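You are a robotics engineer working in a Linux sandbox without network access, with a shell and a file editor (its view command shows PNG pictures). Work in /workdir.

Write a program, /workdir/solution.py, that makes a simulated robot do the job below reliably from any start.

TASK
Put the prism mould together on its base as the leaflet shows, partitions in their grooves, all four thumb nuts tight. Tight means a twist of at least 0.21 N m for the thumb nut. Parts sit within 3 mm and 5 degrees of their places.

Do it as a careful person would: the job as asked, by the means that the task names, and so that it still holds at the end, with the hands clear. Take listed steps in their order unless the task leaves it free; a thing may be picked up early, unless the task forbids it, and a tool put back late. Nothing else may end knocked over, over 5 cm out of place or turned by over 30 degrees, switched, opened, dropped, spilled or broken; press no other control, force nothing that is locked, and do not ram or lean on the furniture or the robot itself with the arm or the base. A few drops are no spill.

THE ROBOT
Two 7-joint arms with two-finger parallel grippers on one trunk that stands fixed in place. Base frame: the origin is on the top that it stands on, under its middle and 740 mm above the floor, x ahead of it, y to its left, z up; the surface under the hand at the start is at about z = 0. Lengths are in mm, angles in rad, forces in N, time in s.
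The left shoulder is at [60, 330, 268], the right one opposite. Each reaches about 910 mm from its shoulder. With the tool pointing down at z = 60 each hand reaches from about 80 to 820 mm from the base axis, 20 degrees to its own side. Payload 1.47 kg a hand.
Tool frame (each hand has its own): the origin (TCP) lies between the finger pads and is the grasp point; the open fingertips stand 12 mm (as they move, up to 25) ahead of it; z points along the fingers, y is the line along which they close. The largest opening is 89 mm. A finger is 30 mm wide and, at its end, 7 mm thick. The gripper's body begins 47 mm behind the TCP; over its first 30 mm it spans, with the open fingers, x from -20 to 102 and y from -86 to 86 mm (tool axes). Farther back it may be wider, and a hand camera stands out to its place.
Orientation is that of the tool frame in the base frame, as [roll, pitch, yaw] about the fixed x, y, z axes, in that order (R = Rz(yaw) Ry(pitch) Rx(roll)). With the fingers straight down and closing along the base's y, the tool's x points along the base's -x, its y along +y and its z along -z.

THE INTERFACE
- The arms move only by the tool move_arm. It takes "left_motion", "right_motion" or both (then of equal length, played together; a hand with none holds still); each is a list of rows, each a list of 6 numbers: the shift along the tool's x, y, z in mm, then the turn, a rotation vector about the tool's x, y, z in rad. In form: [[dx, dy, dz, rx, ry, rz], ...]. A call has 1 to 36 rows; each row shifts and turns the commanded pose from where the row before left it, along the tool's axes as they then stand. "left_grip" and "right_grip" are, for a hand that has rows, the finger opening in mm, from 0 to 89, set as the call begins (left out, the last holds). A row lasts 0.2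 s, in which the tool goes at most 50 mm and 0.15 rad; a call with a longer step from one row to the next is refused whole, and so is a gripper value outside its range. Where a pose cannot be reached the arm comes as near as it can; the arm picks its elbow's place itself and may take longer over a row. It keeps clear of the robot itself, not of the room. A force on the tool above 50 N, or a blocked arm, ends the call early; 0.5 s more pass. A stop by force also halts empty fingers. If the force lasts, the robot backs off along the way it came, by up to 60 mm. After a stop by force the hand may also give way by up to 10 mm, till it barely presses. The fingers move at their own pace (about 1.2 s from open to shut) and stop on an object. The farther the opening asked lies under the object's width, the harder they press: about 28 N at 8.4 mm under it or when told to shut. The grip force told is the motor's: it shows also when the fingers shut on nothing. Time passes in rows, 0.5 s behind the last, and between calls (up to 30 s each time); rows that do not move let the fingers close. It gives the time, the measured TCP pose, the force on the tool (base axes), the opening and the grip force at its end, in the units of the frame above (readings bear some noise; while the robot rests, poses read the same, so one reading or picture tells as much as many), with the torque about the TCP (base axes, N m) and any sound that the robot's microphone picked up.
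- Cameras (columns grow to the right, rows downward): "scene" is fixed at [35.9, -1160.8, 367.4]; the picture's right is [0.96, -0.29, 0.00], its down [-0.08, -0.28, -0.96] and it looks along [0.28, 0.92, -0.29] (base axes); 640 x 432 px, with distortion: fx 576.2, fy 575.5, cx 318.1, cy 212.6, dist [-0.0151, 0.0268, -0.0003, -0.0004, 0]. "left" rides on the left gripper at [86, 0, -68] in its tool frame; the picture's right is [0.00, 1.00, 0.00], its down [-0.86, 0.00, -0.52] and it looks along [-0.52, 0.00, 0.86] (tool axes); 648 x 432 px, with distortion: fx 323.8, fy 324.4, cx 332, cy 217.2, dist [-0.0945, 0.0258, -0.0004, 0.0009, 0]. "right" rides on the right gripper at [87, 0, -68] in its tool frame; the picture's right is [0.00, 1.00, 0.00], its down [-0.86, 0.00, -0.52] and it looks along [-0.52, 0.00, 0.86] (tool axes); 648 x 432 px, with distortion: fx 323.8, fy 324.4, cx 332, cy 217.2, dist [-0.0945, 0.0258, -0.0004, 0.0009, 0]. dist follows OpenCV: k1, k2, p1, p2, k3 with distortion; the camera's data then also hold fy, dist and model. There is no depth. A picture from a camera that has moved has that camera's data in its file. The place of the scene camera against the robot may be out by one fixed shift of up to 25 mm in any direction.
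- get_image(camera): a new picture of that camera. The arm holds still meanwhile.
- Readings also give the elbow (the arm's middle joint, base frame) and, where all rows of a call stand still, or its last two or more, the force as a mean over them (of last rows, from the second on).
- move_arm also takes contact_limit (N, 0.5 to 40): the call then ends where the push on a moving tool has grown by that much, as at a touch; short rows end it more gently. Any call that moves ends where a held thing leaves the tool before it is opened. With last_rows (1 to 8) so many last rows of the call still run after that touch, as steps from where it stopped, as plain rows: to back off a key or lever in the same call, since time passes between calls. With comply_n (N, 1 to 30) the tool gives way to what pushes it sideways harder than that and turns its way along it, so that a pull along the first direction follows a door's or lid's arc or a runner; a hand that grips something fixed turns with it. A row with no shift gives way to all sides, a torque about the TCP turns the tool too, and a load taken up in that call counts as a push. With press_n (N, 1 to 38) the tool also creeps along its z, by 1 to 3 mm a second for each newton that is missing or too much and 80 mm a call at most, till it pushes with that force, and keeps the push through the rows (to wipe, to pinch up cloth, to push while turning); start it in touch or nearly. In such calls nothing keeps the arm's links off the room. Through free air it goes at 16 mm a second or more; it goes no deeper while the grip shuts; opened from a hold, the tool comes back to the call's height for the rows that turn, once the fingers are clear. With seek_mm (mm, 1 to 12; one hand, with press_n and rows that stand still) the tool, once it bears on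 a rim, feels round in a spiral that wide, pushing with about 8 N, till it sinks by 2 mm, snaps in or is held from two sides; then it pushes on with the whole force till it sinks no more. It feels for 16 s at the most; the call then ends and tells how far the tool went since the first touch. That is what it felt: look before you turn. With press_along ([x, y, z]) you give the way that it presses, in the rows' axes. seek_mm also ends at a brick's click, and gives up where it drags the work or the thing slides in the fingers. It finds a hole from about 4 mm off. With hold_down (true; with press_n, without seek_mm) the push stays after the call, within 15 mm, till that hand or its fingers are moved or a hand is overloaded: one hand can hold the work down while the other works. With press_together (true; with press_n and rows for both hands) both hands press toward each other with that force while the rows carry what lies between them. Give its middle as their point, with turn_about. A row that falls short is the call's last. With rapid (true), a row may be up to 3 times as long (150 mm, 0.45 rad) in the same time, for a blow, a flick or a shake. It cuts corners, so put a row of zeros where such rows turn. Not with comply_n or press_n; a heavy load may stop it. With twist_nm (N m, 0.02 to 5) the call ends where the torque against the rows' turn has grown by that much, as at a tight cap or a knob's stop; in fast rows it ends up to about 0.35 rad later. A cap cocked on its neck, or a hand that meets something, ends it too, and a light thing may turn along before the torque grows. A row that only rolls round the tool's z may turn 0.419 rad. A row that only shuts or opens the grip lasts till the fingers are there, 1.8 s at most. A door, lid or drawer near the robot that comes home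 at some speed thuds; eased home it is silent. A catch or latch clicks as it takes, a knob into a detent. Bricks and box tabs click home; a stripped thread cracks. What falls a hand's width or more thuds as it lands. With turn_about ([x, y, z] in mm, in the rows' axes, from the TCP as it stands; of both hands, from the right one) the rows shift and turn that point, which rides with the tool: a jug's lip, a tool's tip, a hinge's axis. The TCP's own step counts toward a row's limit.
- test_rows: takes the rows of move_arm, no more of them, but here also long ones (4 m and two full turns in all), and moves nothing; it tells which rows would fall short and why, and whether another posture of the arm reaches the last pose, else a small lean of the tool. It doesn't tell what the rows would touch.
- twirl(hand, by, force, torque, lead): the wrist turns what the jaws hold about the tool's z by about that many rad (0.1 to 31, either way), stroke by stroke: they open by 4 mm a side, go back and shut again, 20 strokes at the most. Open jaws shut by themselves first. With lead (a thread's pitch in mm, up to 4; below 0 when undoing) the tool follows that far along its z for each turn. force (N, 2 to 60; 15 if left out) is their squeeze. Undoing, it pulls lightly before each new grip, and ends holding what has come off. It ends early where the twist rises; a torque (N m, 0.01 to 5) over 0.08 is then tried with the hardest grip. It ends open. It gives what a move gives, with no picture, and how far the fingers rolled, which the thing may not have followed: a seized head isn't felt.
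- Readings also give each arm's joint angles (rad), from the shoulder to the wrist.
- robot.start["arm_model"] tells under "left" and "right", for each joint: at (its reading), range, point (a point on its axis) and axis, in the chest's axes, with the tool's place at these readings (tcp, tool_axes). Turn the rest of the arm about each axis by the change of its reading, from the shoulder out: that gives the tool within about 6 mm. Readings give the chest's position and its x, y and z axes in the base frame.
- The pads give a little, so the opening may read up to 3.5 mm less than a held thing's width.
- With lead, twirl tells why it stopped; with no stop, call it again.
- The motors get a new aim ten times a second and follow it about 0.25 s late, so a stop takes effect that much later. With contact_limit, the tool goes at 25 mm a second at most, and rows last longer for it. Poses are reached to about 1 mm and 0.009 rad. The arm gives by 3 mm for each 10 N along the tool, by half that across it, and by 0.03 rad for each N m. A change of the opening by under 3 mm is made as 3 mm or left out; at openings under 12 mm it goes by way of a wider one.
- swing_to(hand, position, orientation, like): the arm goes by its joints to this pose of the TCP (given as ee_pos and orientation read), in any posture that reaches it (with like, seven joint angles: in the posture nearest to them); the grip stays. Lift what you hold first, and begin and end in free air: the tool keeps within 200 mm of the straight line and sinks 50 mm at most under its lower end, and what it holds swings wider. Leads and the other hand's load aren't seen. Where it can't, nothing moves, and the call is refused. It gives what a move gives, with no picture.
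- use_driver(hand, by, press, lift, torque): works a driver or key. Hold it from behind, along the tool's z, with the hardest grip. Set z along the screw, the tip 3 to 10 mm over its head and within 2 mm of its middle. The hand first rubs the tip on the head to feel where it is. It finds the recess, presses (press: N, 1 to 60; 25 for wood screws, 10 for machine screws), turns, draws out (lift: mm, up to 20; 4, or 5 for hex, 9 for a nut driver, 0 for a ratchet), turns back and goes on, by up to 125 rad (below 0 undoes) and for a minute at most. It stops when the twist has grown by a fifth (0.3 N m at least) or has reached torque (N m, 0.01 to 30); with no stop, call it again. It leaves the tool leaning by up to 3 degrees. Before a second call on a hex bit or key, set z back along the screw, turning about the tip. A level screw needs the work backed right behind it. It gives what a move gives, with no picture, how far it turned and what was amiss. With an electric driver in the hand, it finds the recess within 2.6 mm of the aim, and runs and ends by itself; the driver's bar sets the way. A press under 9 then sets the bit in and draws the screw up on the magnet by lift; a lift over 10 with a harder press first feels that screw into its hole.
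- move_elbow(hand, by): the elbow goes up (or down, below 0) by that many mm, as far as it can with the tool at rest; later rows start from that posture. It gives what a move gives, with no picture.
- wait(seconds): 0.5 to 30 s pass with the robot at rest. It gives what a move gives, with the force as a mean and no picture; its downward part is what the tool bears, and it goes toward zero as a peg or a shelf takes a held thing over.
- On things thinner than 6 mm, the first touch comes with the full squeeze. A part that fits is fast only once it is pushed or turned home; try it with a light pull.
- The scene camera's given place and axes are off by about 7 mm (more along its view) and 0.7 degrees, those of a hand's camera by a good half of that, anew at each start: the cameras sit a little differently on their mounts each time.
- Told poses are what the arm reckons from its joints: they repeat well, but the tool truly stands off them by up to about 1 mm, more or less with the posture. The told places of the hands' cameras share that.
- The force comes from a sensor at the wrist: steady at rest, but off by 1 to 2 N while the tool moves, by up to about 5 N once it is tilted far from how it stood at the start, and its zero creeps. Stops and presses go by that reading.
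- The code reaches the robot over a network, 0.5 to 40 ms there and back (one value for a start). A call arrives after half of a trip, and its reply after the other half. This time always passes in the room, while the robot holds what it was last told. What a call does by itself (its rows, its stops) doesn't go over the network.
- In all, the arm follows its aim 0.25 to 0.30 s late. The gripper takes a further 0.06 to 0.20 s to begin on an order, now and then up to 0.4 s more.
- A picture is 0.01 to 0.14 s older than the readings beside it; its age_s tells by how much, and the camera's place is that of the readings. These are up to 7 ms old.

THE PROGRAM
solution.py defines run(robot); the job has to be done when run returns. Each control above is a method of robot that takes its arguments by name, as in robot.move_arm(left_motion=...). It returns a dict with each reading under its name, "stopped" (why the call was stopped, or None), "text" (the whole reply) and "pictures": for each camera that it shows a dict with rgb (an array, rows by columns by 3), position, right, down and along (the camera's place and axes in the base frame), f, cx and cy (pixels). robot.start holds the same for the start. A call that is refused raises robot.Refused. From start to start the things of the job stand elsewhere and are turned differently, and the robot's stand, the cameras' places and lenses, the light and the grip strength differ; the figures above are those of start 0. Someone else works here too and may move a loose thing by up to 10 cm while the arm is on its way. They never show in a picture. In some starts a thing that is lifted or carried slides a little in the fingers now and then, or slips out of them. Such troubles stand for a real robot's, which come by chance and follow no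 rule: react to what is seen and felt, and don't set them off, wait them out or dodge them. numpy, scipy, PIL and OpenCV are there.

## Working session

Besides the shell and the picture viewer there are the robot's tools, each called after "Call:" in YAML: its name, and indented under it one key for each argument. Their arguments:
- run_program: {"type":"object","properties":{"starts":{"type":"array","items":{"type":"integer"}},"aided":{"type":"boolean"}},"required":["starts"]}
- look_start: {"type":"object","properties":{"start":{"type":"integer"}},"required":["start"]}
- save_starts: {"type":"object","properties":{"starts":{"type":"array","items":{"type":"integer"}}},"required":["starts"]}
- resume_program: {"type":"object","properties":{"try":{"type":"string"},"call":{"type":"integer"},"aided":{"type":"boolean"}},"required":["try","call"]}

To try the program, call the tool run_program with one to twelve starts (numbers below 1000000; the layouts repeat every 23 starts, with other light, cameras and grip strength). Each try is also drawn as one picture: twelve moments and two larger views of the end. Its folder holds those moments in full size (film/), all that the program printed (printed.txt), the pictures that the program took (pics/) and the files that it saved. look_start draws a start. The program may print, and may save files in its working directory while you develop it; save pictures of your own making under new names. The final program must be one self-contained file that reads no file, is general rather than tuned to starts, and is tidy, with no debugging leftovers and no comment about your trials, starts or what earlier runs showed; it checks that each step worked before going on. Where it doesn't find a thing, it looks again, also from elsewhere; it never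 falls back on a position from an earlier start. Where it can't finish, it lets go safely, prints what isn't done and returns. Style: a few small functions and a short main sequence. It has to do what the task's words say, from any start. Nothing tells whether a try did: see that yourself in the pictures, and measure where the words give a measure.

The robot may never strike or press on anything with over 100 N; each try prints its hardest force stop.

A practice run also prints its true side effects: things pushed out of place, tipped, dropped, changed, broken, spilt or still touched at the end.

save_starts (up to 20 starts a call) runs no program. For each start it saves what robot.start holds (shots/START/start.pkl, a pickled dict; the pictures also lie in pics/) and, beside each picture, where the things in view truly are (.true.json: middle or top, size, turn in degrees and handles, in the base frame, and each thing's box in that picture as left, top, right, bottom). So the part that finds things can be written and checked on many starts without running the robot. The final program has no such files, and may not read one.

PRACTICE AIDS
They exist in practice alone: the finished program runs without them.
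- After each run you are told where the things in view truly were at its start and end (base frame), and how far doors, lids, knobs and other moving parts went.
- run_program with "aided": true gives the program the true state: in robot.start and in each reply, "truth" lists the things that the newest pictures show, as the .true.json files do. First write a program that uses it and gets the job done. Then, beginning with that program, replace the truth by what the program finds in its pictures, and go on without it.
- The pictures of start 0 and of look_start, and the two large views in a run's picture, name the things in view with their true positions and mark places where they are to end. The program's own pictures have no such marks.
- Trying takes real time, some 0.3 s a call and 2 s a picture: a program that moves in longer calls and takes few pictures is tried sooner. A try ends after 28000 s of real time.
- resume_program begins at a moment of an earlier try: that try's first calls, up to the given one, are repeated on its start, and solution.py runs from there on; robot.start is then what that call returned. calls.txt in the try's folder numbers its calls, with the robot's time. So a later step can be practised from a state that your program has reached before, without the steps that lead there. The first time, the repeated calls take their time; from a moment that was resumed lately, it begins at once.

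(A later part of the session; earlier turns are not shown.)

```bash
cd /workdir && d=$(ls -d runs/*_start5 | tail -1); echo $d; cat $d/log.txt | cut -c1-210 | grep -v -e "level 5.5" -e swing -e lifted -e mould; tail -1 $d/calls.txt
```

```text
runs/022_start5
#### snapshot 11 call 340 clock 456.0
[v0 c346] hover thumb nut 0.84 D[0.72 0.29 0.15] r[ 0.1  0.  -0. ] lean 0.00
[v0 c349] gripped 27.60 27.9 [0.  0.9 2. ] D[-0.49  0.61 -0.05] r[-0.5 -1.9  5.8]
[v1 c351] held 0.60 D[-0.42  0.23 -0.03] r[-0. -0. -0.] 0.23 27.60
[v2 c358] held 0.72 D[-0.29  0.03  0.01] r[-0. -0. -0.] 0.26 27.60
[v2 c359] aimed D[ 0.04 -0.17  0.35] r[ 2.7  0.1 -2.3] [-0.4  0.5  0.8] [-0.07 -0.06  0.01]
[v2 c360] level 2.50 False D[-0.01 -0.26 -0.35] r[ 2.7  0.1 -3.3] -0.40 [0.  0.5 0.4] [-0.08  0.    0.01]
[v2 c362] felt True [ 0.23 -0.12  1.05] [0.2 0.3 1.8] [-0.05  0.07  0.04]
[v3 c366] placed 0.81 D[-0.12 -0.08 -0.05] r[ 0.  -0.1  0. ]
[v4 c372] nut 0.80 D[ 0.2   0.32 -0.17] r[-0.1 -0.2 -0.3] [ 0.9  -0.91 -0.13  2.87 -0.11  1.17 -0.18]
[v4 c375] twirl None 19.55 7 [ 1.32  1.39 -4.8 ] [ 0.03 -1.04  0.82  2.97  0.77  1.15  2.96] [0.1 0.7 1.4] 136.41
[v4 c377] twirl the twist at the wrist rose to the torque asked for 18.17 8 [ 1.12  1.19 -9.  ] [ 0.37 -0.81  0.46  3.    0.41  0.95  1.12] [-0.3  0.5  1.7] 319.44
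[v5 c379] tight 0.78 D[ 0.16 -0.88  1.77] r[0.3 0.1 0. ]
#### snapshot 12 call 380 clock 646.1
[v6 c387] hover thumb nut 0.86 D[ 1.31 -1.5  -0.05] r[ 0.1 -0.   0.8] lean 0.00
[v6 c390] gripped 27.30 27.8 [-0.7  0.9  1.6] D[-0.68  0.38 -0.41] r[ 1.6  5.2 -2.5]
[v7 c392] held 0.63 D[-0.27  0.25  0.06] r[-0.   0.1 -0. ] 0.25 27.30
[v8 c396] held 0.61 D[ 0.3  -0.06  0.07] r[0.  0.2 0. ] 0.19 27.30
[v8 c401] aimed D[-0.75 -0.09  0.36] r[-1.3  1.1  2.1] [-0.6  0.8  0.5] [-0.11 -0.1   0.01]
[v8 c402] level 2.50 False D[-0.19 -0.46  0.96] r[-1.3  5.1  2.1] 4.00 [-1.  -1.   4.5] [-0.19 -0.16  0.  ]
[v8 c403] wiggled 0.10 [-0.4 -2.2  0.6] [-0.14 -0.05  0.01]
[v8 c404] level 2.50 False D[ 0.22 -0.57  0.16] r[ 1.9 -1.9  2.1] 0.10 [-0.6  0.4  0.6] [-0.06 -0.09  0.  ]
[v8 c406] felt True [ 0.3  -0.6   0.16] [-0.6  0.6  1.7] [-0.18 -0.11  0.01]
[v9 c410] placed 0.74 D[ 0.14 -0.15  0.1 ] r[-0.1  0.  -0. ]
[v10 c416] nut 0.77 D[-1.19  1.17  0.11] r[-0.1 -0.  -1.5] [ 1.1  -0.86 -0.77  2.69  2.55 -1.22 -2.36]
[v10 c419] twirl None 18.33 7 [ 1.27 -0.53 -3.54] [ 0.49 -0.39 -0.54  2.73  2.86 -0.79 -0.33] [-0.9  0.4  1.2] 526.58
[v10 c421] twirl None 18.33 7 [ 0.77 -0.23 -6.94] [ 0.5  -0.4  -0.54  2.74  2.85 -0.77 -0.29] [-0.9  0.6  1.4] 673.16
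[v10 c423] twirl the twist at the wrist rose to the torque asked for 3.14 4 [ 1.77 -0.03 -7.34] [ 1.23 -0.85 -0.96  2.83  2.35 -1.05 -2.11] [-0.8  0.6  1.6] 744.79
[v11 c425] tight 0.80 D[ 0.26 -0.14 -0.55] r[ 0.1  0.1 -0. ]
#### snapshot 13 call 426 clock 865.6
[v12 c431] hover thumb nut 0.87 D[ 1.18 -0.44 -0.  ] r[0. 0. 0.] lean 0.00
[v12 c434] gripped 27.60 28.4 [-0.4  0.9  1.5] D[-0.52  0.07  0.32] r[-0.4  2.   2. ]
[v13 c436] held 0.55 D[-0.39  0.13 -0.  ] r[-0. -0. -0.] 0.13 27.60
[v14 c440] held 0.62 D[-0.67  0.14 -0.09] r[-0.  -0.1 -0. ] 0.27 27.60
[v14 c441] aimed D[-0.36 -0.12  0.4 ] r[0.2 1.9 0.3] [-0.9  0.8  0.5] [-0.11 -0.13  0.  ]
[v14 c442] level 2.50 False D[-0.09 -0.05  1.5 ] r[0.2 3.9 0.3] 4.00 [-1.8  1.7  4.5] [ 0.01 -0.1   0.  ]
[v14 c443] wiggled 0.90 [-2.8  3.1  1.4] [-0.05 -0.1   0.  ]
[v14 c444] level 2.50 False D[ 0.23  0.11 -0.  ] r[-1.   3.9  0.3] 0.90 [-2.7  3.3  1.4] [-0.08 -0.09  0.  ]
[v14 c446] wiggled 0.40 [-2.9  2.6  0.9] [-0.02 -0.05  0.  ]
[v14 c448] felt True [ 0.55 -0.09  0.6 ] [-2.1  0.9  1.5] [-0.03 -0.23  0.  ]
[v15 c452] placed 0.64 D[0.36 0.53 0.07] r[-0.  0. -0.]
[v16 c458] nut 0.84 D[-0.55  0.02  0.08] r[-0.  -0.1 -0.1] [ 1.84 -0.71 -1.48  2.12  2.38 -1.22 -2.43]
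[v16 c461] twirl None 21.12 7 [ 0.95  0.72 -4.01] [ 2.07 -0.4  -1.97  2.15  2.67 -0.87  2.67] [-1.2  0.8  1.2] 979.91
461 975.8 s twirl
```

```bash
cd /workdir && ls && wc -l src/*.py dev/*.py && cat src/a_geometry.py src/b_shapes.py
```

```text
build.py
crop.py
dev
mont.py
pics
runs
shots
show.py
solution.py
src
start0
t1.py
t2.py
t3.py
t4.py
t5.py
t6.py
t7.py
t8.py
t9.py
tab.py
v
  111 src/a_geometry.py
  102 src/b_shapes.py
  209 src/c_vision.py
   79 src/d_arm.py
  240 src/e_hand.py
  294 src/f_job.py
   28 dev/base0.py
   54 dev/hooks.py
   14 dev/kin0.py
   29 dev/kin1.py
   44 dev/off.py
   12 dev/run_a.py
    1 dev/run_r.py
   11 dev/run_survey.py
    8 dev/run_t.py
   82 dev/v0.py
 1318 total
"""Puts the prism mould together: end plates, partitions, hopper, sleeves and thumb nuts."""
import functools
import itertools

import cv2
import numpy as np
from scipy.sparse.csgraph import shortest_path
from scipy.spatial import cKDTree
from scipy.spatial.transform import Rotation

# ---------------------------------------------------------------- geometry (mm, rad)

inv, norm = np.linalg.inv, np.linalg.norm
X, Y, Z = np.eye(3)


def pose(place=(0, 0, 0), turn=(0, 0, 0)):
    """The 4 x 4 pose at a place, turned by a rotation vector."""
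    T = np.eye(4)
    T[:3, :3] = Rotation.from_rotvec(turn).as_matrix()
    T[:3, 3] = place
    return T


def apply(T, points):
    return points @ T[:3, :3].T + T[:3, 3]


def turn_of(T):
    return Rotation.from_matrix(T[:3, :3]).as_rotvec()


def steps(a, b, spacing):
    """Points from a to b, both included, at most `spacing` apart."""
    return np.linspace(a, b, int(np.ceil(norm(np.subtract(b, a)) / spacing)) + 1)


class Box:
    def __init__(self, xs, ys, zs):
        self.lo, self.hi = np.sort([xs, ys, zs]).T.astype(float)

    def distance(self, points):
        d = np.maximum(self.lo - points, points - self.hi)
        return norm(np.maximum(d, 0), axis=-1) + np.minimum(d.max(-1), 0)

    def crossed(self, points, rays):
        """Which of the stretches from the points along the rays pass through the solid."""
        rays = np.where(np.abs(rays) < 1e-9, 1e-9, rays)
        a, b = (self.lo - points) / rays, (self.hi - points) / rays
        return np.minimum(a, b).max(1).clip(0) < np.maximum(a, b).min(1).clip(None, 1)

    def edges(self, eye, spacing):
        """Points on the edges, each with the edge's direction."""
        for k, (i, j) in enumerate(((1, 2), (0, 2), (0, 1))):
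            for a, b in itertools.product((self.lo, self.hi), repeat=2):
                n = max(1, round((self.hi[k] - self.lo[k]) / spacing))
                p = np.zeros((n, 3))
                p[:, k] = self.lo[k] + (self.hi[k] - self.lo[k]) * (np.arange(n) + 0.5) / n
                p[:, i], p[:, j] = a[i], b[j]
                yield np.c_[p, np.tile(np.eye(3)[k], (n, 1))]


class Board:
    """A thin board that leans back, with the middle of its lower edge near the origin."""

    def __init__(self, width, height, slope):
        self.box, self.stance = Box((-width / 2, width / 2), (0, height), (-3, 0)), pose(5 * Z, slope * X)
        self.face = apply(self.stance, np.mgrid[-width / 2:width / 2:30j, 0:height:22j, :1].reshape(3, -1).T)
        self.lo, self.hi = self.face.min(0) - 3, self.face.max(0) + 3

    def distance(self, points):
        return self.box.distance(apply(inv(self.stance), points))

    def crossed(self, points, rays):
        return self.box.crossed(apply(inv(self.stance), points), rays @ self.stance[:3, :3])

    def edges(self, eye, spacing):
        for e in self.box.edges(eye, 2 * spacing):
            yield np.c_[apply(self.stance, e[:, :3]), e[:, 3:] @ self.stance[:3, :3].T]


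class Tube:
    """An upright cylinder with a bore."""

    def __init__(self, x, y, radius, zs, bore=0.0):
        self.middle, self.radius, self.bore = np.array([x, y, 0.0]), radius, bore
        self.lo, self.hi = np.array([x - radius, y - radius, zs[0]]), np.array([x + radius, y + radius, zs[1]])

    def distance(self, points):
        r, z = norm((points - self.middle)[..., :2], axis=-1), points[..., 2]
        d = np.stack([np.maximum(r - self.radius, self.bore - r), np.maximum(self.lo[2] - z, z - self.hi[2])], -1)
        return norm(np.maximum(d, 0), axis=-1) + np.minimum(d.max(-1), 0)

    def crossed(self, points, rays):
        rays = np.where(np.abs(rays) < 1e-9, 1e-9, rays)
        a, b = (self.lo[2] - points[:, 2]) / rays[:, 2], (self.hi[2] - points[:, 2]) / rays[:, 2]
        first, last = np.minimum(a, b).clip(0), np.maximum(a, b).clip(None, 1)
        p, d = (points - self.middle)[:, :2], rays[:, :2]
        nearest = np.clip(-(p * d).sum(1) / (d * d).sum(1), first, last)
        off = [norm(p + t[:, None] * d, axis=1) for t in (nearest, first, last)]
        return (first < last) & (off[0] < self.radius) & (np.maximum(off[1], off[2]) > self.bore + 0.05)

    def edges(self, eye, spacing):
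        for r, z in itertools.product({self.radius, self.bore} - {0}, (self.lo[2], self.hi[2])):
            a = np.linspace(0, 2 * np.pi, max(12, int(9 * r / spacing)), endpoint=False)
            yield np.c_[self.middle[:2] + r * np.c_[np.cos(a), np.sin(a)], z + 0 * a, -np.sin(a), np.cos(a), 0 * a]
        x, y, _ = eye - self.middle
        if np.hypot(x, y) > 2 * self.radius:
            z = steps(self.lo[2] + 1.5, self.hi[2] - 1.5, spacing)[:, None]
            for a in np.arctan2(y, x) + np.array([-1, 1]) * np.arccos(self.radius / np.hypot(x, y)):
                yield np.c_[self.middle + self.radius * np.array([np.cos(a), np.sin(a), 0]) + z * Z, 0 * z + Z]


def downward(heading, lean=0.0, place=(0, 0, 0)):
    """A tool pose with the fingers down and the camera looking along `heading`; `lean` raises the camera."""
    return pose(place, heading * Z) @ pose(turn=lean * Y) @ pose(turn=np.pi * Y)


def moved(T, shift):
    return pose(shift) @ T


def between(A, B, count):
    """`count` poses on the straight way from A to B, with B but without A."""
    turn = turn_of(inv(A) @ B)
    return [moved(A, s * (B - A)[:3, 3]) @ pose(turn=s * turn) for s in np.arange(1, count + 1) / count]


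# ---------------------------------------------------------------- the parts

class Shape:
    """A kind of thing, made of solids. Its origin is the middle of its underside."""

    def __init__(self, name, solids, colour=None, tops_only=True):
        self.name, self.solids, self.colour, self.tops_only = name, solids, colour, tops_only
        lo, hi = np.min([s.lo for s in solids], 0), np.max([s.hi for s in solids], 0)
        self.bounds, self.height = Box(*np.c_[lo, hi]), hi[2]
        self.cloud = np.vstack([e[:, :3] for s in solids for e in s.edges(1e4 * X, 8)])

    def distance(self, points):
        return np.min([s.distance(points) for s in self.solids], 0)

    def crossed(self, points, rays):
        hit = self.bounds.crossed(points, rays)
        if hit.any():
            hit[hit] = np.any([s.crossed(points[hit], rays[hit]) for s in self.solids], 0)
        return hit

    def edges(self, eye):
        """The edge points that show well in a picture, without the seams between solids."""
        found = []
        for solid in self.solids:
            e = np.vstack(list(solid.edges(eye, 2.5)))
            if self.tops_only:
                e = e[(e[:, 2] > solid.hi[2] - 0.01) | ((e[:, 5] > 0.5) & (solid.hi[2] - solid.lo[2] > 50))]
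            for other in self.solids:
                if other is not solid:
                    e = e[other.distance(e[:, :3]) > 0.5]
            found.append(e)
        return np.vstack(found)


class Thing:
    def __init__(self, shape, T):
        self.shape, self.pose = shape, T

    @property
    def place(self):
        return self.pose[:3, 3]


FLOOR, STUD_TOP = 15, 102
STUDS = [(96, 86), (-96, 86), (-96, -86), (96, -86)]
GROOVES = (-75, -25, 25, 75)
RIBS = np.reshape([-88] + [x + side for x in GROOVES for side in (-5.5, 5.5)] + [88], (-1, 2))

BASE = Shape('base', [Box((-117.8, 117.8), (-105.8, 105.8), (3, FLOOR))]
             + [Tube(x, y, 4, (FLOOR, STUD_TOP - 0.6)) for x, y in STUDS], 'dark', tops_only=False)
PLATE = Shape('end plate', [Box((-88, 88), (-5.9, 2), (0, 40))] + [Box(xs, (2, 5.9), (0, 40)) for xs in RIBS]
              + [Tube(x, 0, 8.8, zs, bore) for x in (-96, 96) for zs, bore in (((0, 39), 4.5), ((39, 40), 5.5))],
              'steel')
PARTITION = Shape('partition', [Box((-82.9, 82.9), (-4.9, 4.9), (0, 40))], 'steel')
HOPPER = Shape('hopper', [Box((x - 3, x + 3), (-80, 80), (0, 25)) for x in GROOVES]
               + [Box((-78, 78), (80 * s, 85 * s), (0, 25)) for s in (-1, 1)]
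               + [Box((-86, 86), (80 * s, 92 * s), (0, 6)) for s in (-1, 1)]
               + [Tube(x, y, 10.9, (0, 6), 4.6) for x, y in STUDS], 'yellow')
SLEEVE = Shape('sleeve', [Tube(0, 0, 8.9, (0, 26), 4.4)], 'black', tops_only=False)
NUT = Shape('thumb nut', [Tube(0, 0, 13.7, (0, 16), 4.2)], 'brass', tops_only=False)
LEAFLET = Shape('leaflet', [Board(420, 300, np.pi / 3)], 'paper', tops_only=False)
LEAFLET.cloud = LEAFLET.solids[0].face
COLUMN = Shape('column', [Tube(0, 0, 64, (0, 14)), Tube(0, 0, 52, (14, 320))])
CAMERA = np.array([87, 0, -68])


def fingertip(opening):
    """How far the fingertips stand ahead of the TCP; their links swing forward as they close."""
    return np.sqrt(55 ** 2 - (opening / 2 - 9) ** 2) - 30.5


def fingers(opening):
    tip, half, solids = fingertip(opening), opening / 2, []
    for s in (-1, 1):
        solids += [Box((-15, 15), (s * half, s * (half + 7)), (tip - 17, tip)),
                   Box((-15, 15), (s * half, s * (half + 13)), (tip - 50, tip - 17)),
                   Box((-16, 16), (s * (half + 2), s * (half + 26)), (tip - 62, tip - 42)),
                   Box((-20, 20), (s * (half + 5), s * (half + 45)), (tip - 95, tip - 57))]
    return Shape('fingers', solids)


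@functools.cache
def gripper(opening):
    return Shape('gripper', fingers(opening).solids + [
        Box((-43, 43), (-60, 60), (-160, -65)), Box((60, 108), (-26, 26), (-110, -51)), Box((30, 95), (-15, 15), (-160, -80))])
```

```bash
cd /workdir && cat src/c_vision.py
```

```text
# ---------------------------------------------------------------- seeing

def pixels(image, uv):
    uv = uv.astype(np.float32)
    return cv2.remap(image, uv[..., 0], uv[..., 1], cv2.INTER_LINEAR)


class View:
    """A picture of a hand's camera. `lens.error` corrects the camera's told place."""

    def __init__(self, picture, lens, fingers):
        self.data, self.lens, self.fingers = picture, lens, fingers
        axes = np.array([picture['right'], picture['down'], picture['along']]).T
        self.told = pose(picture['position'], Rotation.from_matrix(axes).as_rotvec())
        self.image = cv2.GaussianBlur(picture['rgb'].astype(np.float32), (0, 0), 0.6)
        self.grain = np.median(norm(self.image[2:] - self.image[:-2], axis=2)) / 2

    @property
    def camera(self):
        return self.told @ self.lens.error

    def project(self, points):
        """The pixels of points given in the base frame; far off the picture for those out of view."""
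        p = apply(inv(self.camera), points)
        k1, k2, p1, p2, k3 = self.data['dist']
        x, y = np.clip(np.moveaxis(p[..., :2] / np.maximum(p[..., 2:], 1e-3), -1, 0), -1.6, 1.6)
        r = x * x + y * y
        bend = 1 + r * (k1 + r * (k2 + r * k3))
        return np.stack([self.data['f'] * (x * bend + 2 * p1 * x * y + p2 * (r + 2 * x * x)) + self.data['cx'],
                         self.data['fy'] * (y * bend + 2 * p2 * x * y + p1 * (r + 2 * y * y)) + self.data['cy']], -1)

    def edges(self, thing, world):
        """The edge points of a thing (its own frame) that this view should show."""
        eye = self.camera[:3, 3]
        e = thing.shape.edges(apply(inv(thing.pose), eye))
        uv = self.project(apply(thing.pose, e[:, :3]))
        e = e[((uv > 5) & (uv < np.array(self.image.shape[1::-1]) - 6)).all(1)]
        for other in [self.fingers, thing] + [t for t in world if t is not thing]:
            p = apply(inv(other.pose) @ thing.pose, e[:, :3])
            rays = apply(inv(other.pose), eye) - p
            e = e[~other.shape.crossed(p + 0.4 * rays / norm(rays, axis=1)[:, None], rays)]
        return e

    def trace(self, points, directions, reach):
        """Looks across each expected edge for the real one: the normals, offsets (px) and weights."""
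        uv = self.project(points)
        along = self.project(points + 0.1 * directions) - uv
        along /= norm(along, axis=1)[:, None] + 1e-12
        normal = along[:, ::-1] * (1, -1)
        offsets = np.arange(-reach - 1, reach + 1.1, 0.5)
        line = uv[:, None] + offsets[:, None] * normal[:, None]
        profile = sum(pixels(self.image, line + k * along[:, None]) for k in (-1, 0, 1)) / 3
        slope = norm(profile[:, 2:] - profile[:, :-2], axis=2)
        before, peak, after = slope[:, :-2], slope[:, 1:-1], slope[:, 2:]
        strength = np.clip(peak - 2 * self.grain - 1, 0, None) * (peak > before) * (peak >= after)
        merit = strength / (strength + 15) * np.exp(-0.5 * (offsets[2:-2] / reach) ** 2)
        best = np.arange(len(uv)), merit.argmax(1)
        bend = np.minimum(before - 2 * peak + after, -1e-6)[best]
        offset = offsets[2:-2][best[1]] + np.clip(0.25 * (before - after)[best] / bend, -0.3, 0.3)
        return normal, offset, strength[best] / (strength[best] + 8)

    def colour(self, name, known):
        """How much each pixel looks like a material (0 to 1), and which pixels no known thing explains."""
        image = cv2.GaussianBlur(self.image, (0, 0), 0.7) + 8
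        blue = np.log(image[..., 2] / image[..., 0])
        light = np.log(image[..., :2].mean(2))
        free = np.ones(blue.shape, np.float32)
        for thing in [self.fingers] + list(known):
            for solid in thing.shape.solids:
                points = apply(thing.pose, np.vstack(list(solid.edges(1e4 * X, 15)))[:, :3])
                uv = self.project(points[apply(inv(self.camera), points)[:, 2] > 20])
                if len(uv):
                    cv2.fillConvexPoly(free, cv2.convexHull(uv.round().astype(np.int32)), 0)
        blue, light = blue - self.lens.table[0], light - self.lens.table[1]
        cue = {'paper': (blue - 0.04) / 0.08, 'steel': (blue - 0.08) / 0.16, 'yellow': (-blue - 0.15) / 0.25,
               'brass': np.maximum((-blue - 0.12) / 0.2, (light - 0.3) / 0.2),
               'dark': (-light - 0.25) / 0.25,
               'black': (-light - 0.55) / 0.35}[name]
        return cue.clip(0, 1) * free, free


class Lens:
    """What is learnt about a hand's camera: the error of its mount, and how it shows the table's colour."""

    def __init__(self):
        self.error, self.table, self.calibrated = np.eye(4), None, False

    def learn_table(self, views):
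        image = np.vstack([cv2.blur(v.image, (7, 7))[:260:4, ::4].reshape(-1, 3) for v in views]) + 8
        blue, light = np.log(image[:, 2] / image[:, 0]), np.log(image[:, :2].mean(1))
        warm = blue < np.percentile(blue, 25) + 0.06
        self.table = np.median(blue[warm]), np.median(light[warm])


STANDING = (6, 6, 0.4, 0.002, 0.002, 0.08)


def fit(things, views, world, spread=STANDING, frame=None, reach=6, lens=None):
    """Moves the things as one until their edges lie on those in the views; gives the share of edges that do.

    `spread` is how far they may be off (shift, turn) in `frame`. With `lens`, its error is fitted too.
    """
    frame = things[0].pose if frame is None else frame
    spread = np.r_[spread, [4] * 3, [0.012] * 3] if lens else np.array(spread, float)
    total, share = np.zeros(len(spread)), 0.0
    schedule = [r for r in (reach, reach, 0.7 * reach, 0.5 * reach, 0.3 * reach) if r > 2.5] + [2.5, 2, 1.5, 1.5]
    for count, reach in enumerate(schedule):
        if count in (0, len(schedule) - 3):
            marks = [(view, thing, view.edges(thing, world)) for view in views for thing in things]
            marks = [mark for mark in marks if len(mark[2])]
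            if sum(len(mark[2]) for mark in marks) < 12:
                return 0.0
        rows, offsets, weights = [], [], []
        for view, thing, edges in marks:
            points = apply(thing.pose, edges[:, :3])
            normal, offset, weight = view.trace(points, edges[:, 3:] @ thing.pose[:3, :3].T, reach)
            uv = view.project(points)
            gain = np.stack([((view.project(points + 0.01 * d) - uv) * normal).sum(1) / 0.01 for d in (X, Y, Z)], 1)
            columns = []
            for sign, F in ((1, frame), (-1, view.camera))[:len(spread) // 6]:
                g = sign * gain @ F[:3, :3]
                columns += [g, np.cross(apply(inv(F), points), g)]
            rows.append(np.hstack(columns) * spread), offsets.append(offset), weights.append(weight)
        J, offset, weight = np.vstack(rows), np.concatenate(offsets), np.concatenate(weights)
        change = np.zeros(len(spread))
        for _ in range(5):
            w = weight / (1 + ((offset - J @ change) / (0.3 * reach)) ** 2)
            change = np.linalg.solve((J.T * w) @ J + np.eye(len(spread)), (J.T * w) @ offset - total)
        share = np.mean((np.abs(offset - J @ change) < 1) * np.minimum(1, 3 * weight))
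        total, change = total + change, change * spread
        for thing in things:
            thing.pose = frame @ pose(change[:3], change[3:6]) @ inv(frame) @ thing.pose
        if lens:
            lens.error = lens.error @ pose(change[6:9], change[9:])
    return share


def pattern(shape, cell):
    """Points (x, y, z, weight) on a shape's top, weighted up, and just around it, weighted down."""
    lo, hi = shape.bounds.lo - 30, shape.bounds.hi + 30
    x, y = (a.ravel() for a in np.meshgrid(np.arange(lo[0], hi[0], cell / 2), np.arange(lo[1], hi[1], cell / 2)))
    if shape is LEAFLET:
        points = np.c_[x, y, np.round(y / 50) * 50 * np.sqrt(3) + 5]
        level = (np.abs(y - np.round(y / 50) * 50) < 5) & (y > -10) & (y < 125)
        inside = level & (np.abs(x) < 205) & (y > 0)
        around = (level & (np.abs(x) > 215)) | ((y < -5) & (y > -24))
    else:
        z = FLOOR if shape is BASE else shape.height
        points = np.c_[x, y, z + 0 * x]
        gap = shape.distance(points - 0.3 * Z)
        inside, around = gap < 0, (gap > 0.5 * cell) & (gap < 3 * cell)
        if shape is SLEEVE:
            around = (gap > 8) & (gap < 16)
    return np.vstack([np.c_[points[m], np.full(m.sum(), sign / m.sum())] for m, sign in ((inside, 1), (around, -1))])


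def candidates(shape, views, known, middle, radius, count):
    """The likeliest poses of a shape standing within a radius of a place, by its colour, with their scores."""
    cell = {BASE: 4, LEAFLET: 8}.get(shape, 2)
    template = pattern(shape, cell)
    half = int(norm(template[:, :2], axis=1).max() / cell) + 2
    axis = np.arange(-radius // cell - half, radius // cell + half + 1) * cell
    grid = np.stack(np.meshgrid(middle[0] + axis, middle[1] + axis, [0.0]), -1)[:, :, 0]
    colours = [np.dstack(view.colour(shape.colour, known)) for view in views]
    maps = {}
    for z in np.unique(template[:, 2]):
        seen = sum(pixels(colour, view.project(grid + z * Z)) for view, colour in zip(views, colours))
        maps[z] = seen[..., 0] / np.maximum(seen[..., 1], 1)
    yaws = [0.0] if shape in (SLEEVE, NUT) else np.arange(0, (1 + (shape is LEAFLET)) * np.pi, 1.7 / half)
    best, best_yaw = np.full(grid.shape[:2], -1.0), np.zeros(grid.shape[:2])
    for yaw in yaws:
        score = 0
        for z, image in maps.items():
            level = template[template[:, 2] == z]
            kernel = np.zeros((2 * half + 1,) * 2, np.float32)
            index = np.round(apply(pose(turn=yaw * Z), level[:, :3])[:, 1::-1] / cell).astype(int) + half
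            np.add.at(kernel, tuple(index.T), level[:, 3])
            score = score + cv2.filter2D(image, -1, kernel, borderType=cv2.BORDER_CONSTANT)
        best_yaw[score > best], best = yaw, np.maximum(best, score)
    best[norm((grid - middle)[..., :2], axis=-1) > radius] = -1
    found = []
    while len(found) < count and best.max() > 0.25:
        peak = np.unravel_index(best.argmax(), best.shape)
        found.append((best[peak], pose(grid[peak], best_yaw[peak] * Z)))
        best[shape.bounds.distance(apply(inv(found[-1][1]), grid)) < 7] = -1
    return found


def detect(shape, views, world, middle, radius, count):
    """Up to `count` things of a shape that stand near a place and that the known things don't explain."""
    found = []
    for _, T in candidates(shape, views, world, middle, radius, count + 6):
        for yaw in (0, np.pi)[:1 + (shape is PLATE)]:
            thing = Thing(shape, moved(T, middle[2] * Z) @ pose(turn=yaw * Z))
            reach = max(3.0, 1500 / norm(views[0].camera[:3, 3] - thing.place)) * (1 + 2 * (shape is LEAFLET))
            found.append((fit([thing], views, world, reach=reach), thing))
    things = []
    for share, thing in sorted(found, key=lambda f: -f[0]):
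        if share > 0.6 and len(things) < count and all(overlap(thing, other) < 2 for other in world + things):
            things.append(thing)
    return things


def overlap(a, b):
    """How deep two things would lie in each other."""
    points = np.vstack([a.shape.cloud, 0.7 * a.shape.cloud + 0.15 * a.shape.height * Z])
    return -b.shape.distance(apply(inv(b.pose) @ a.pose, points)).min()
```

```bash
cd /workdir && cat src/d_arm.py src/e_hand.py
```

```text
# ---------------------------------------------------------------- the arm's kinematics

def segment_distance(points, a, b):
    along = np.clip(((points - a) * (b - a)).sum(-1) / ((b - a) ** 2).sum(-1), 0, 1)
    return norm(points - a - along[..., None] * (b - a), axis=-1)


class Arm:
    """The joints of one arm; every method takes many postures (rows of joint angles) at once."""

    def __init__(self, start, side):
        model, chest = start['arm_model'][side], np.eye(4)
        chest[:3, :3], chest[:3, 3] = np.transpose(start['chest axes']), start['chest position']
        self.zero, (self.low, self.high) = np.array(model['at']), np.transpose(model['range'])
        self.points = apply(chest, np.array(model['point']))
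        self.axes = np.array(model['axis']) @ chest[:3, :3].T
        self.axes /= norm(self.axes, axis=1)[:, None]
        self.tool = chest @ pose(model['tcp'], Rotation.from_matrix(np.transpose(model['tool_axes'])).as_rotvec())
        self.shoulder, self.foot = self.points[1], self.points[1] * (1, 1, 0)

    def forward(self, q):
        """The tool's poses, and a point on each joint's axis with that axis."""
        T, points, axes = np.tile(np.eye(4), (len(q), 1, 1)), [], []
        for point, axis, angle in zip(self.points, self.axes, (q - self.zero).T):
            points.append(T[:, :3, :3] @ point + T[:, :3, 3]), axes.append(T[:, :3, :3] @ axis)
            joint = np.tile(np.eye(4), (len(q), 1, 1))
            joint[:, :3, :3] = Rotation.from_rotvec(angle[:, None] * axis).as_matrix()
            joint[:, :3, 3] = point - joint[:, :3, :3] @ point
            T = T @ joint
        return T @ self.tool, np.stack(points, 1), np.stack(axes, 1)

    def solve(self, q, goals, rounds):
        """Brings the tool to the goals by the least joint motion, as the robot does; tells where that worked."""
        for _ in range(rounds):
            T, points, axes = self.forward(q)
            J = np.concatenate([np.cross(axes, T[:, None, :3, 3] - points) / 300, axes], 2)
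            turn = Rotation.from_matrix(goals[:, :3, :3] @ T[:, :3, :3].transpose(0, 2, 1)).as_rotvec()
            error = np.c_[(goals - T)[:, :3, 3] / 300, turn]
            change = (J @ np.linalg.solve(J.transpose(0, 2, 1) @ J + 1e-4 * np.eye(6), error[..., None]))[..., 0]
            q = q + change / np.maximum(1, 2 * np.abs(change).max(1))[:, None]
        return q, norm(error, axis=1) < 0.004

    def postures(self, goals, seeds):
        """Many postures with the elbow up for each goal: the postures, and the goal that each belongs to."""
        which = np.repeat(np.arange(len(goals)), seeds)
        q = np.random.default_rng(len(which)).uniform(self.low, self.high, (len(which), 7))
        q[:, 1], q[:, 3] = 0.4 * q[:, 1], 1.2 + 0.5 * q[:, 3]
        q, reached = self.solve(q, np.array(goals)[which], 24)
        middle = (self.low + self.high) / 2
        q = (q - middle + np.pi) % (2 * np.pi) + middle - np.pi
        good = reached & (self.slack(q) > 0.05) & (self.forward(q)[1][:, 3, 2] > self.shoulder[2] + 40)
        return q[good], which[good]

    def slack(self, q):
        return np.minimum(q - self.low, self.high - q).min(1)

    def clearance(self, q, opening, load, tall):
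        """How far the arm keeps from its own links, the trunk's post and the tall things' points."""
        T, points, axes = self.forward(q)
        balls = [(0, 0, z, 49) for z in (-250, -210, -170)] + [(92, 0, -75, 25), (-45, 0, -115, 16)]
        for s in (-1, 1):
            balls += [(0, 15 * s, -125, 53), (0, 15 * s, -85, 53), (0, s * opening / 2, 5, 24),
                      (0, s * (opening / 2 + 20), -45, 24)]
        balls = np.array(balls + [(*p, 10) for p in load])
        forearm = np.stack([points[:, 3] + s * (points[:, 5] - points[:, 3]) for s in (1, 0.8, 0.55, 0.3, 0)], 1)
        centres = np.concatenate([balls[:, :3] @ T[:, :3, :3].transpose(0, 2, 1) + T[:, None, :3, 3], forearm], 1)
        radii = np.r_[balls[:, 3], 50, 60, 60, 70, 80]
        side, upper, neck = axes[:, 1:2], axes[:, 2:3], 0.45 * self.foot + 0.55 * self.shoulder
        links = [(self.foot, neck, 61), (neck, self.shoulder - 11 * side, 58),
                 (self.shoulder - 11 * side, self.shoulder + 57 * side, 58),
                 (self.shoulder + 57 * side, self.shoulder + 29 * side + 150 * upper, 50)]
        gaps = [(segment_distance(centres, a, b) - radii - r)[:, :-4].min(1) for a, b, r in links]
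        gaps.append((norm(centres[..., :2], axis=-1) - radii - 65).min(1))
        if len(tall):
            arm = [0, 1, 2, -5, -4, -3, -2, -1]
            gaps.append((cKDTree(tall).query(centres[:, arm], distance_upper_bound=200)[0] - radii[arm] - 10).min(1))
        return np.min(gaps, 0)


# ---------------------------------------------------------------- moving a hand

class Trouble(Exception):
    """A step didn't work."""


STILL = [0.0] * 6
TRAVEL_HEIGHT = 210


class Hand:
    """One arm with its gripper and camera. `world` lists the things known, `state` holds the newest readings."""

    def __init__(self, robot, side, state, world):
        self.robot, self.side, self.state, self.world = robot, side, state, world
        self.arm, self.lens = Arm(robot.start, side), Lens()
        self.held, self.hold = None, None

    def read(self, name):
        return np.array(self.state[f'{self.side}_{name}'], float)

    @property
    def tool(self):
        return pose(self.read('ee_pos'), Rotation.from_euler('xyz', self.read('orientation')).as_rotvec())

    @property
    def opening(self):
        return float(self.read('gripper_width'))

    def call(self, control, **arguments):
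        reply = getattr(self.robot, control)(**arguments)
        self.state.update(reply)
        if self.held:
            self.held.pose = self.tool @ self.hold
        return reply

    def play(self, rows, grip=None, **options):
        if grip is not None:
            options[f'{self.side}_grip'] = float(grip)
        return self.call('move_arm', **{f'{self.side}_motion': np.array(rows, float).tolist()}, **options)

    def rows(self, goals, step=35):
        rows, here = [], self.tool
        for goal in goals:
            count = int(max(norm((goal - here)[:3, 3]) / step, norm(turn_of(inv(here) @ goal)) / 0.13)) + 1
            for there in between(here, goal, count):
                rows.append(np.r_[(inv(here) @ there)[:3, 3], turn_of(inv(here) @ there)])
                here = there
        return rows

    def move(self, *goals, grip=None):
        """Goes straight through the goals, in free air."""
        reply = self.play(self.rows(goals) + [STILL], grip)
        if reply['stopped'] or norm((self.tool - goals[-1])[:3, 3]) > 6:
            raise Trouble(f"the {self.side} hand didn't get there ({reply['stopped']})")

    def settle(self, goal):
        """Goes to a pose exactly. The arm ignores very small changes, so each correction is made by a detour."""
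        for _ in range(5):
            self.move(moved(goal, 3 * Z) @ pose(turn=0.04 * Z), goal)
            off = inv(goal) @ self.tool
            if norm(off[:2, 3]) < 0.55 and abs(turn_of(off)[2]) < 0.0035:
                return

    def feel(self, goal, limit, step=5):
        """Goes slowly toward the goal; tells whether a touch ended the way."""
        return bool(self.play(self.rows([goal], step), contact_limit=limit)['stopped'])

    def wiggle(self, radius):
        """Goes once round a small level circle and back to its middle."""
        angles = np.linspace(0, 2.5 * np.pi, 16)
        ring = [moved(self.tool, radius * np.array([np.cos(a), np.sin(a), 0])) for a in angles]
        self.play(self.rows(ring + [self.tool]) + [STILL])

    def bears(self):
        """The weight that the wrist carries."""
        return -self.read('wrist_force')[2]

    def grip(self, opening):
        self.play([STILL], np.clip(opening, 0, 89))

    def look(self):
        picture = self.robot.get_image(camera=self.side)['pictures'][self.side]
        return View(picture, self.lens, Thing(fingers(self.opening), self.tool))

    def points(self, *without):
        return np.vstack([apply(t.pose, t.shape.cloud) for t in self.world if t not in without + (self.held,)])

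    def room(self, poses, opening, load=None, without=None):
        """The least gap that the gripper, and a load (shape, pose in the hand), leave to the table and things."""
        cloud, least = self.points(without), 60.0
        bodies = [(gripper(round(opening)), np.eye(4))] + ([load] if load else [])
        for T, (shape, hold) in itertools.product(poses, bodies):
            near = apply(inv(T @ hold), cloud)
            near = near[shape.bounds.distance(near) < least]
            least = min(least, shape.distance(near).min(initial=60), 6 * apply(T @ hold, shape.cloud)[:, 2].min())
        return least

    def clearance(self, q, opening, load):
        corners = list(itertools.product(*np.c_[load[0].bounds.lo, load[0].bounds.hi])) if load else []
        tall = [apply(t.pose, t.shape.cloud) for t in self.world if t.shape is LEAFLET]
        return self.arm.clearance(q, opening, apply(load[1], np.array(corners)) if load else [],
                                  np.vstack(tall) if tall else [])

    @property
    def load(self):
        return (self.held.shape, self.hold) if self.held else None

    def plan(self, routes, opening, loads=None, start=None, seeds=60):
        """Postures from which the arm can follow routes (lists of poses): (cost, route's number, posture)."""
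        if not routes:
            return []
        q, which = self.arm.postures([route[-1] for route in routes], seeds)
        if not len(q):
            return []
        dense = np.array([[route[-1]] + [T for a, b in zip(route[::-1], route[-2::-1]) for T in between(a, b, 4)]
                          for route in routes])
        gap, slack = np.full(len(q), 40.0), np.full(len(q), 0.45)
        for goals in dense[which].transpose(1, 0, 2, 3):
            q, reached = self.arm.solve(q, goals, 4)
            slack = np.minimum(slack, np.where(reached, self.arm.slack(q), -1))
            for k in np.unique(which) if loads else [None]:
                mine = (which == k) | (k is None)
                gap[mine] = np.minimum(gap[mine], self.clearance(q[mine], opening, loads and loads[k]))
        way = np.abs(q - (self.read('joint angles') if start is None else start))
        low_elbow = np.maximum(0, 500 - self.arm.forward(q)[1][:, 3, 2])
        cost = 25 / (gap.clip(0) + 5) + 0.25 / slack.clip(0.01) + way @ (0.3, 0.2, 0.2, 0.1, 0.4, 0.3, 0.1) + low_elbow / 80
        return sorted(((c, k, p) for c, k, p, g, s in zip(cost, which, q, gap, slack) if g > 2 and s > 0.07),
                      key=lambda option: option[0])

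    def clear_swing(self, a, b, floor):
        """Whether the joints can go evenly from one posture to another, with the tool near the straight line."""
        q = steps(a, b + 1e-9, 0.12)
        T = self.arm.forward(q)[0]
        place = T[:, :3, 3]
        return (place[:, 2].min() > max(floor, min(place[0, 2], place[-1, 2]) - 42)
                and segment_distance(place, place[0], place[-1]).max() < 170
                and T[:, 2, 2].max() < (-0.55 if self.held else 0)
                and self.clearance(q, self.opening, self.load)[1:].min() > 0
                and self.room(T[1:-1], self.opening, self.load) > 18)

    def swing(self, goal, floor=0):
        """Takes the arm to a posture: directly, or by way of postures higher up. Tells whether it got there."""
        nodes, blocked = np.array([self.read('joint angles'), goal]), set()
        clear, here = set(), 0
        for attempt in range(400):
            length = np.abs(nodes[:, None] - nodes).max(2) + 0.3 * norm(nodes[:, None] - nodes, axis=2) + 0.5
            for leg in blocked:
                length[leg] = length[leg[::-1]] = 0
            after = shortest_path(length, indices=1, return_predecessors=True)[1]
            way = [here]
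            while after[way[-1]] >= 0:
                way.append(after[way[-1]])
            if way[-1] != 1:
                if len(nodes) > 2:
                    return False
                nodes = np.vstack([nodes, self.waypoints(nodes)])
                continue
            for leg in zip(way, way[1:]):
                if leg not in clear and not self.clear_swing(*nodes[list(leg)], floor):
                    blocked.add(leg)
                    break
                clear.add(leg)
            else:
                if not self.swing_directly(nodes[way[1]]):
                    blocked.add((here, way[1]))
                elif way[1] == 1:
                    return True
                else:
                    here = way[1]
        return False

    def waypoints(self, ends):
        """Free postures high above the way between two postures."""
        rng = np.random.default_rng(0)
        q = ends[0] + rng.uniform(-0.15, 1.15, (300, 1)) * (ends[1] - ends[0]) + rng.normal(0, 0.3, (300, 7))
        goals = self.arm.forward(q)[0]
        goals[:, 2, 3] = np.maximum(goals[:, 2, 3], rng.uniform(260, 420, len(q)))
        for T in goals:
            T[:3, :3] = pose(turn=rng.uniform(0, 1) * np.cross(T[:3, 2], -Z))[:3, :3] @ T[:3, :3]
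        q, reached = self.arm.solve(q, goals, 8)
        return q[reached & (self.arm.slack(q) > 0.1) & (self.clearance(q, self.opening, self.load) > 25)][:50]

    def swing_directly(self, q, halvings=3):
        """A swing that tips a load much is refused; it is then made in shorter legs."""
        T, halfway = self.arm.forward(q[None])[0][0], (q + self.read('joint angles')) / 2
        try:
            reply = self.call('swing_to', hand=self.side, position=T[:3, 3].tolist(), like=q.tolist(),
                              orientation=Rotation.from_matrix(T[:3, :3]).as_euler('xyz').tolist())
        except self.robot.Refused:
            return halvings > 0 and all(self.swing_directly(leg, halvings - 1) for leg in (halfway, q))
        if reply['stopped']:
            raise Trouble(f"the {self.side} arm was stopped on its way ({reply['stopped']})")
        return True

    def enter(self, routes, options, floor=0):
        """Swings to the start of the best route that the robot agrees it can follow; gives its number."""
        tried = []
        for _, k, q in options:
            if len(tried) < 6 and all(np.abs(q - old).max() > 0.35 for old in tried):
                tried.append(q)
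                if self.swing(q, floor) and (len(routes[k]) == 1 or self.can_follow(routes[k][1:])):
                    return k
        raise Trouble(f'the {self.side} arm finds no way there')

    def can_follow(self, goals):
        rows = np.array(self.rows(goals)).tolist()
        return 'fall short' not in self.robot.test_rows(**{f'{self.side}_motion': rows})['text']

    def above(self, T):
        """Where a way down to a pose begins: at travel height, and not close to the arm's own column."""
        out = (T[:3, 3] - self.arm.foot) * (1, 1, 0)
        return moved(T, max(20, TRAVEL_HEIGHT - T[2, 3]) * Z + out * max(0, 235 / norm(out) - 1))

    def look_at(self, spot, distance, headings=None, leans=(0.35, 0.0, -0.3), floor=0):
        """Takes a picture of a spot from the handiest side; None where it is out of reach."""
        ray, routes, price = np.array([-0.39, 0, 0.92]), [], []
        headings = np.arange(0, 6.2, np.pi / 4) if headings is None else headings
        for lean, heading in itertools.product(leans, headings):
            T = downward(heading, lean)
            T = moved(T, spot - T[:3, :3] @ (CAMERA + distance * ray))
            if self.room([T], 89) > 30:
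                routes.append([T]), price.append(5 * abs(lean - leans[0]))
        options = sorted(((c + price[k], k, q) for c, k, q in self.plan(routes, 89, seeds=30)),
                         key=lambda option: option[0])
        try:
            self.enter(routes, options, floor)
        except Trouble:
            return None
        self.play([STILL])
        return self.look()

    def park(self):
        """Lifts the hand and takes it aside, away from the other arm."""
        self.move(moved(self.tool, max(5, 360 - self.tool[2, 3]) * Z))
        aside = self.arm.foot + (190, np.sign(self.arm.foot[1]) * 260, 400)
        routes = [[downward(heading, 0, aside)] for heading in np.arange(0, 6.2, np.pi / 4)]
        self.enter(routes, self.plan(routes, 89, seeds=30), floor=300)
```

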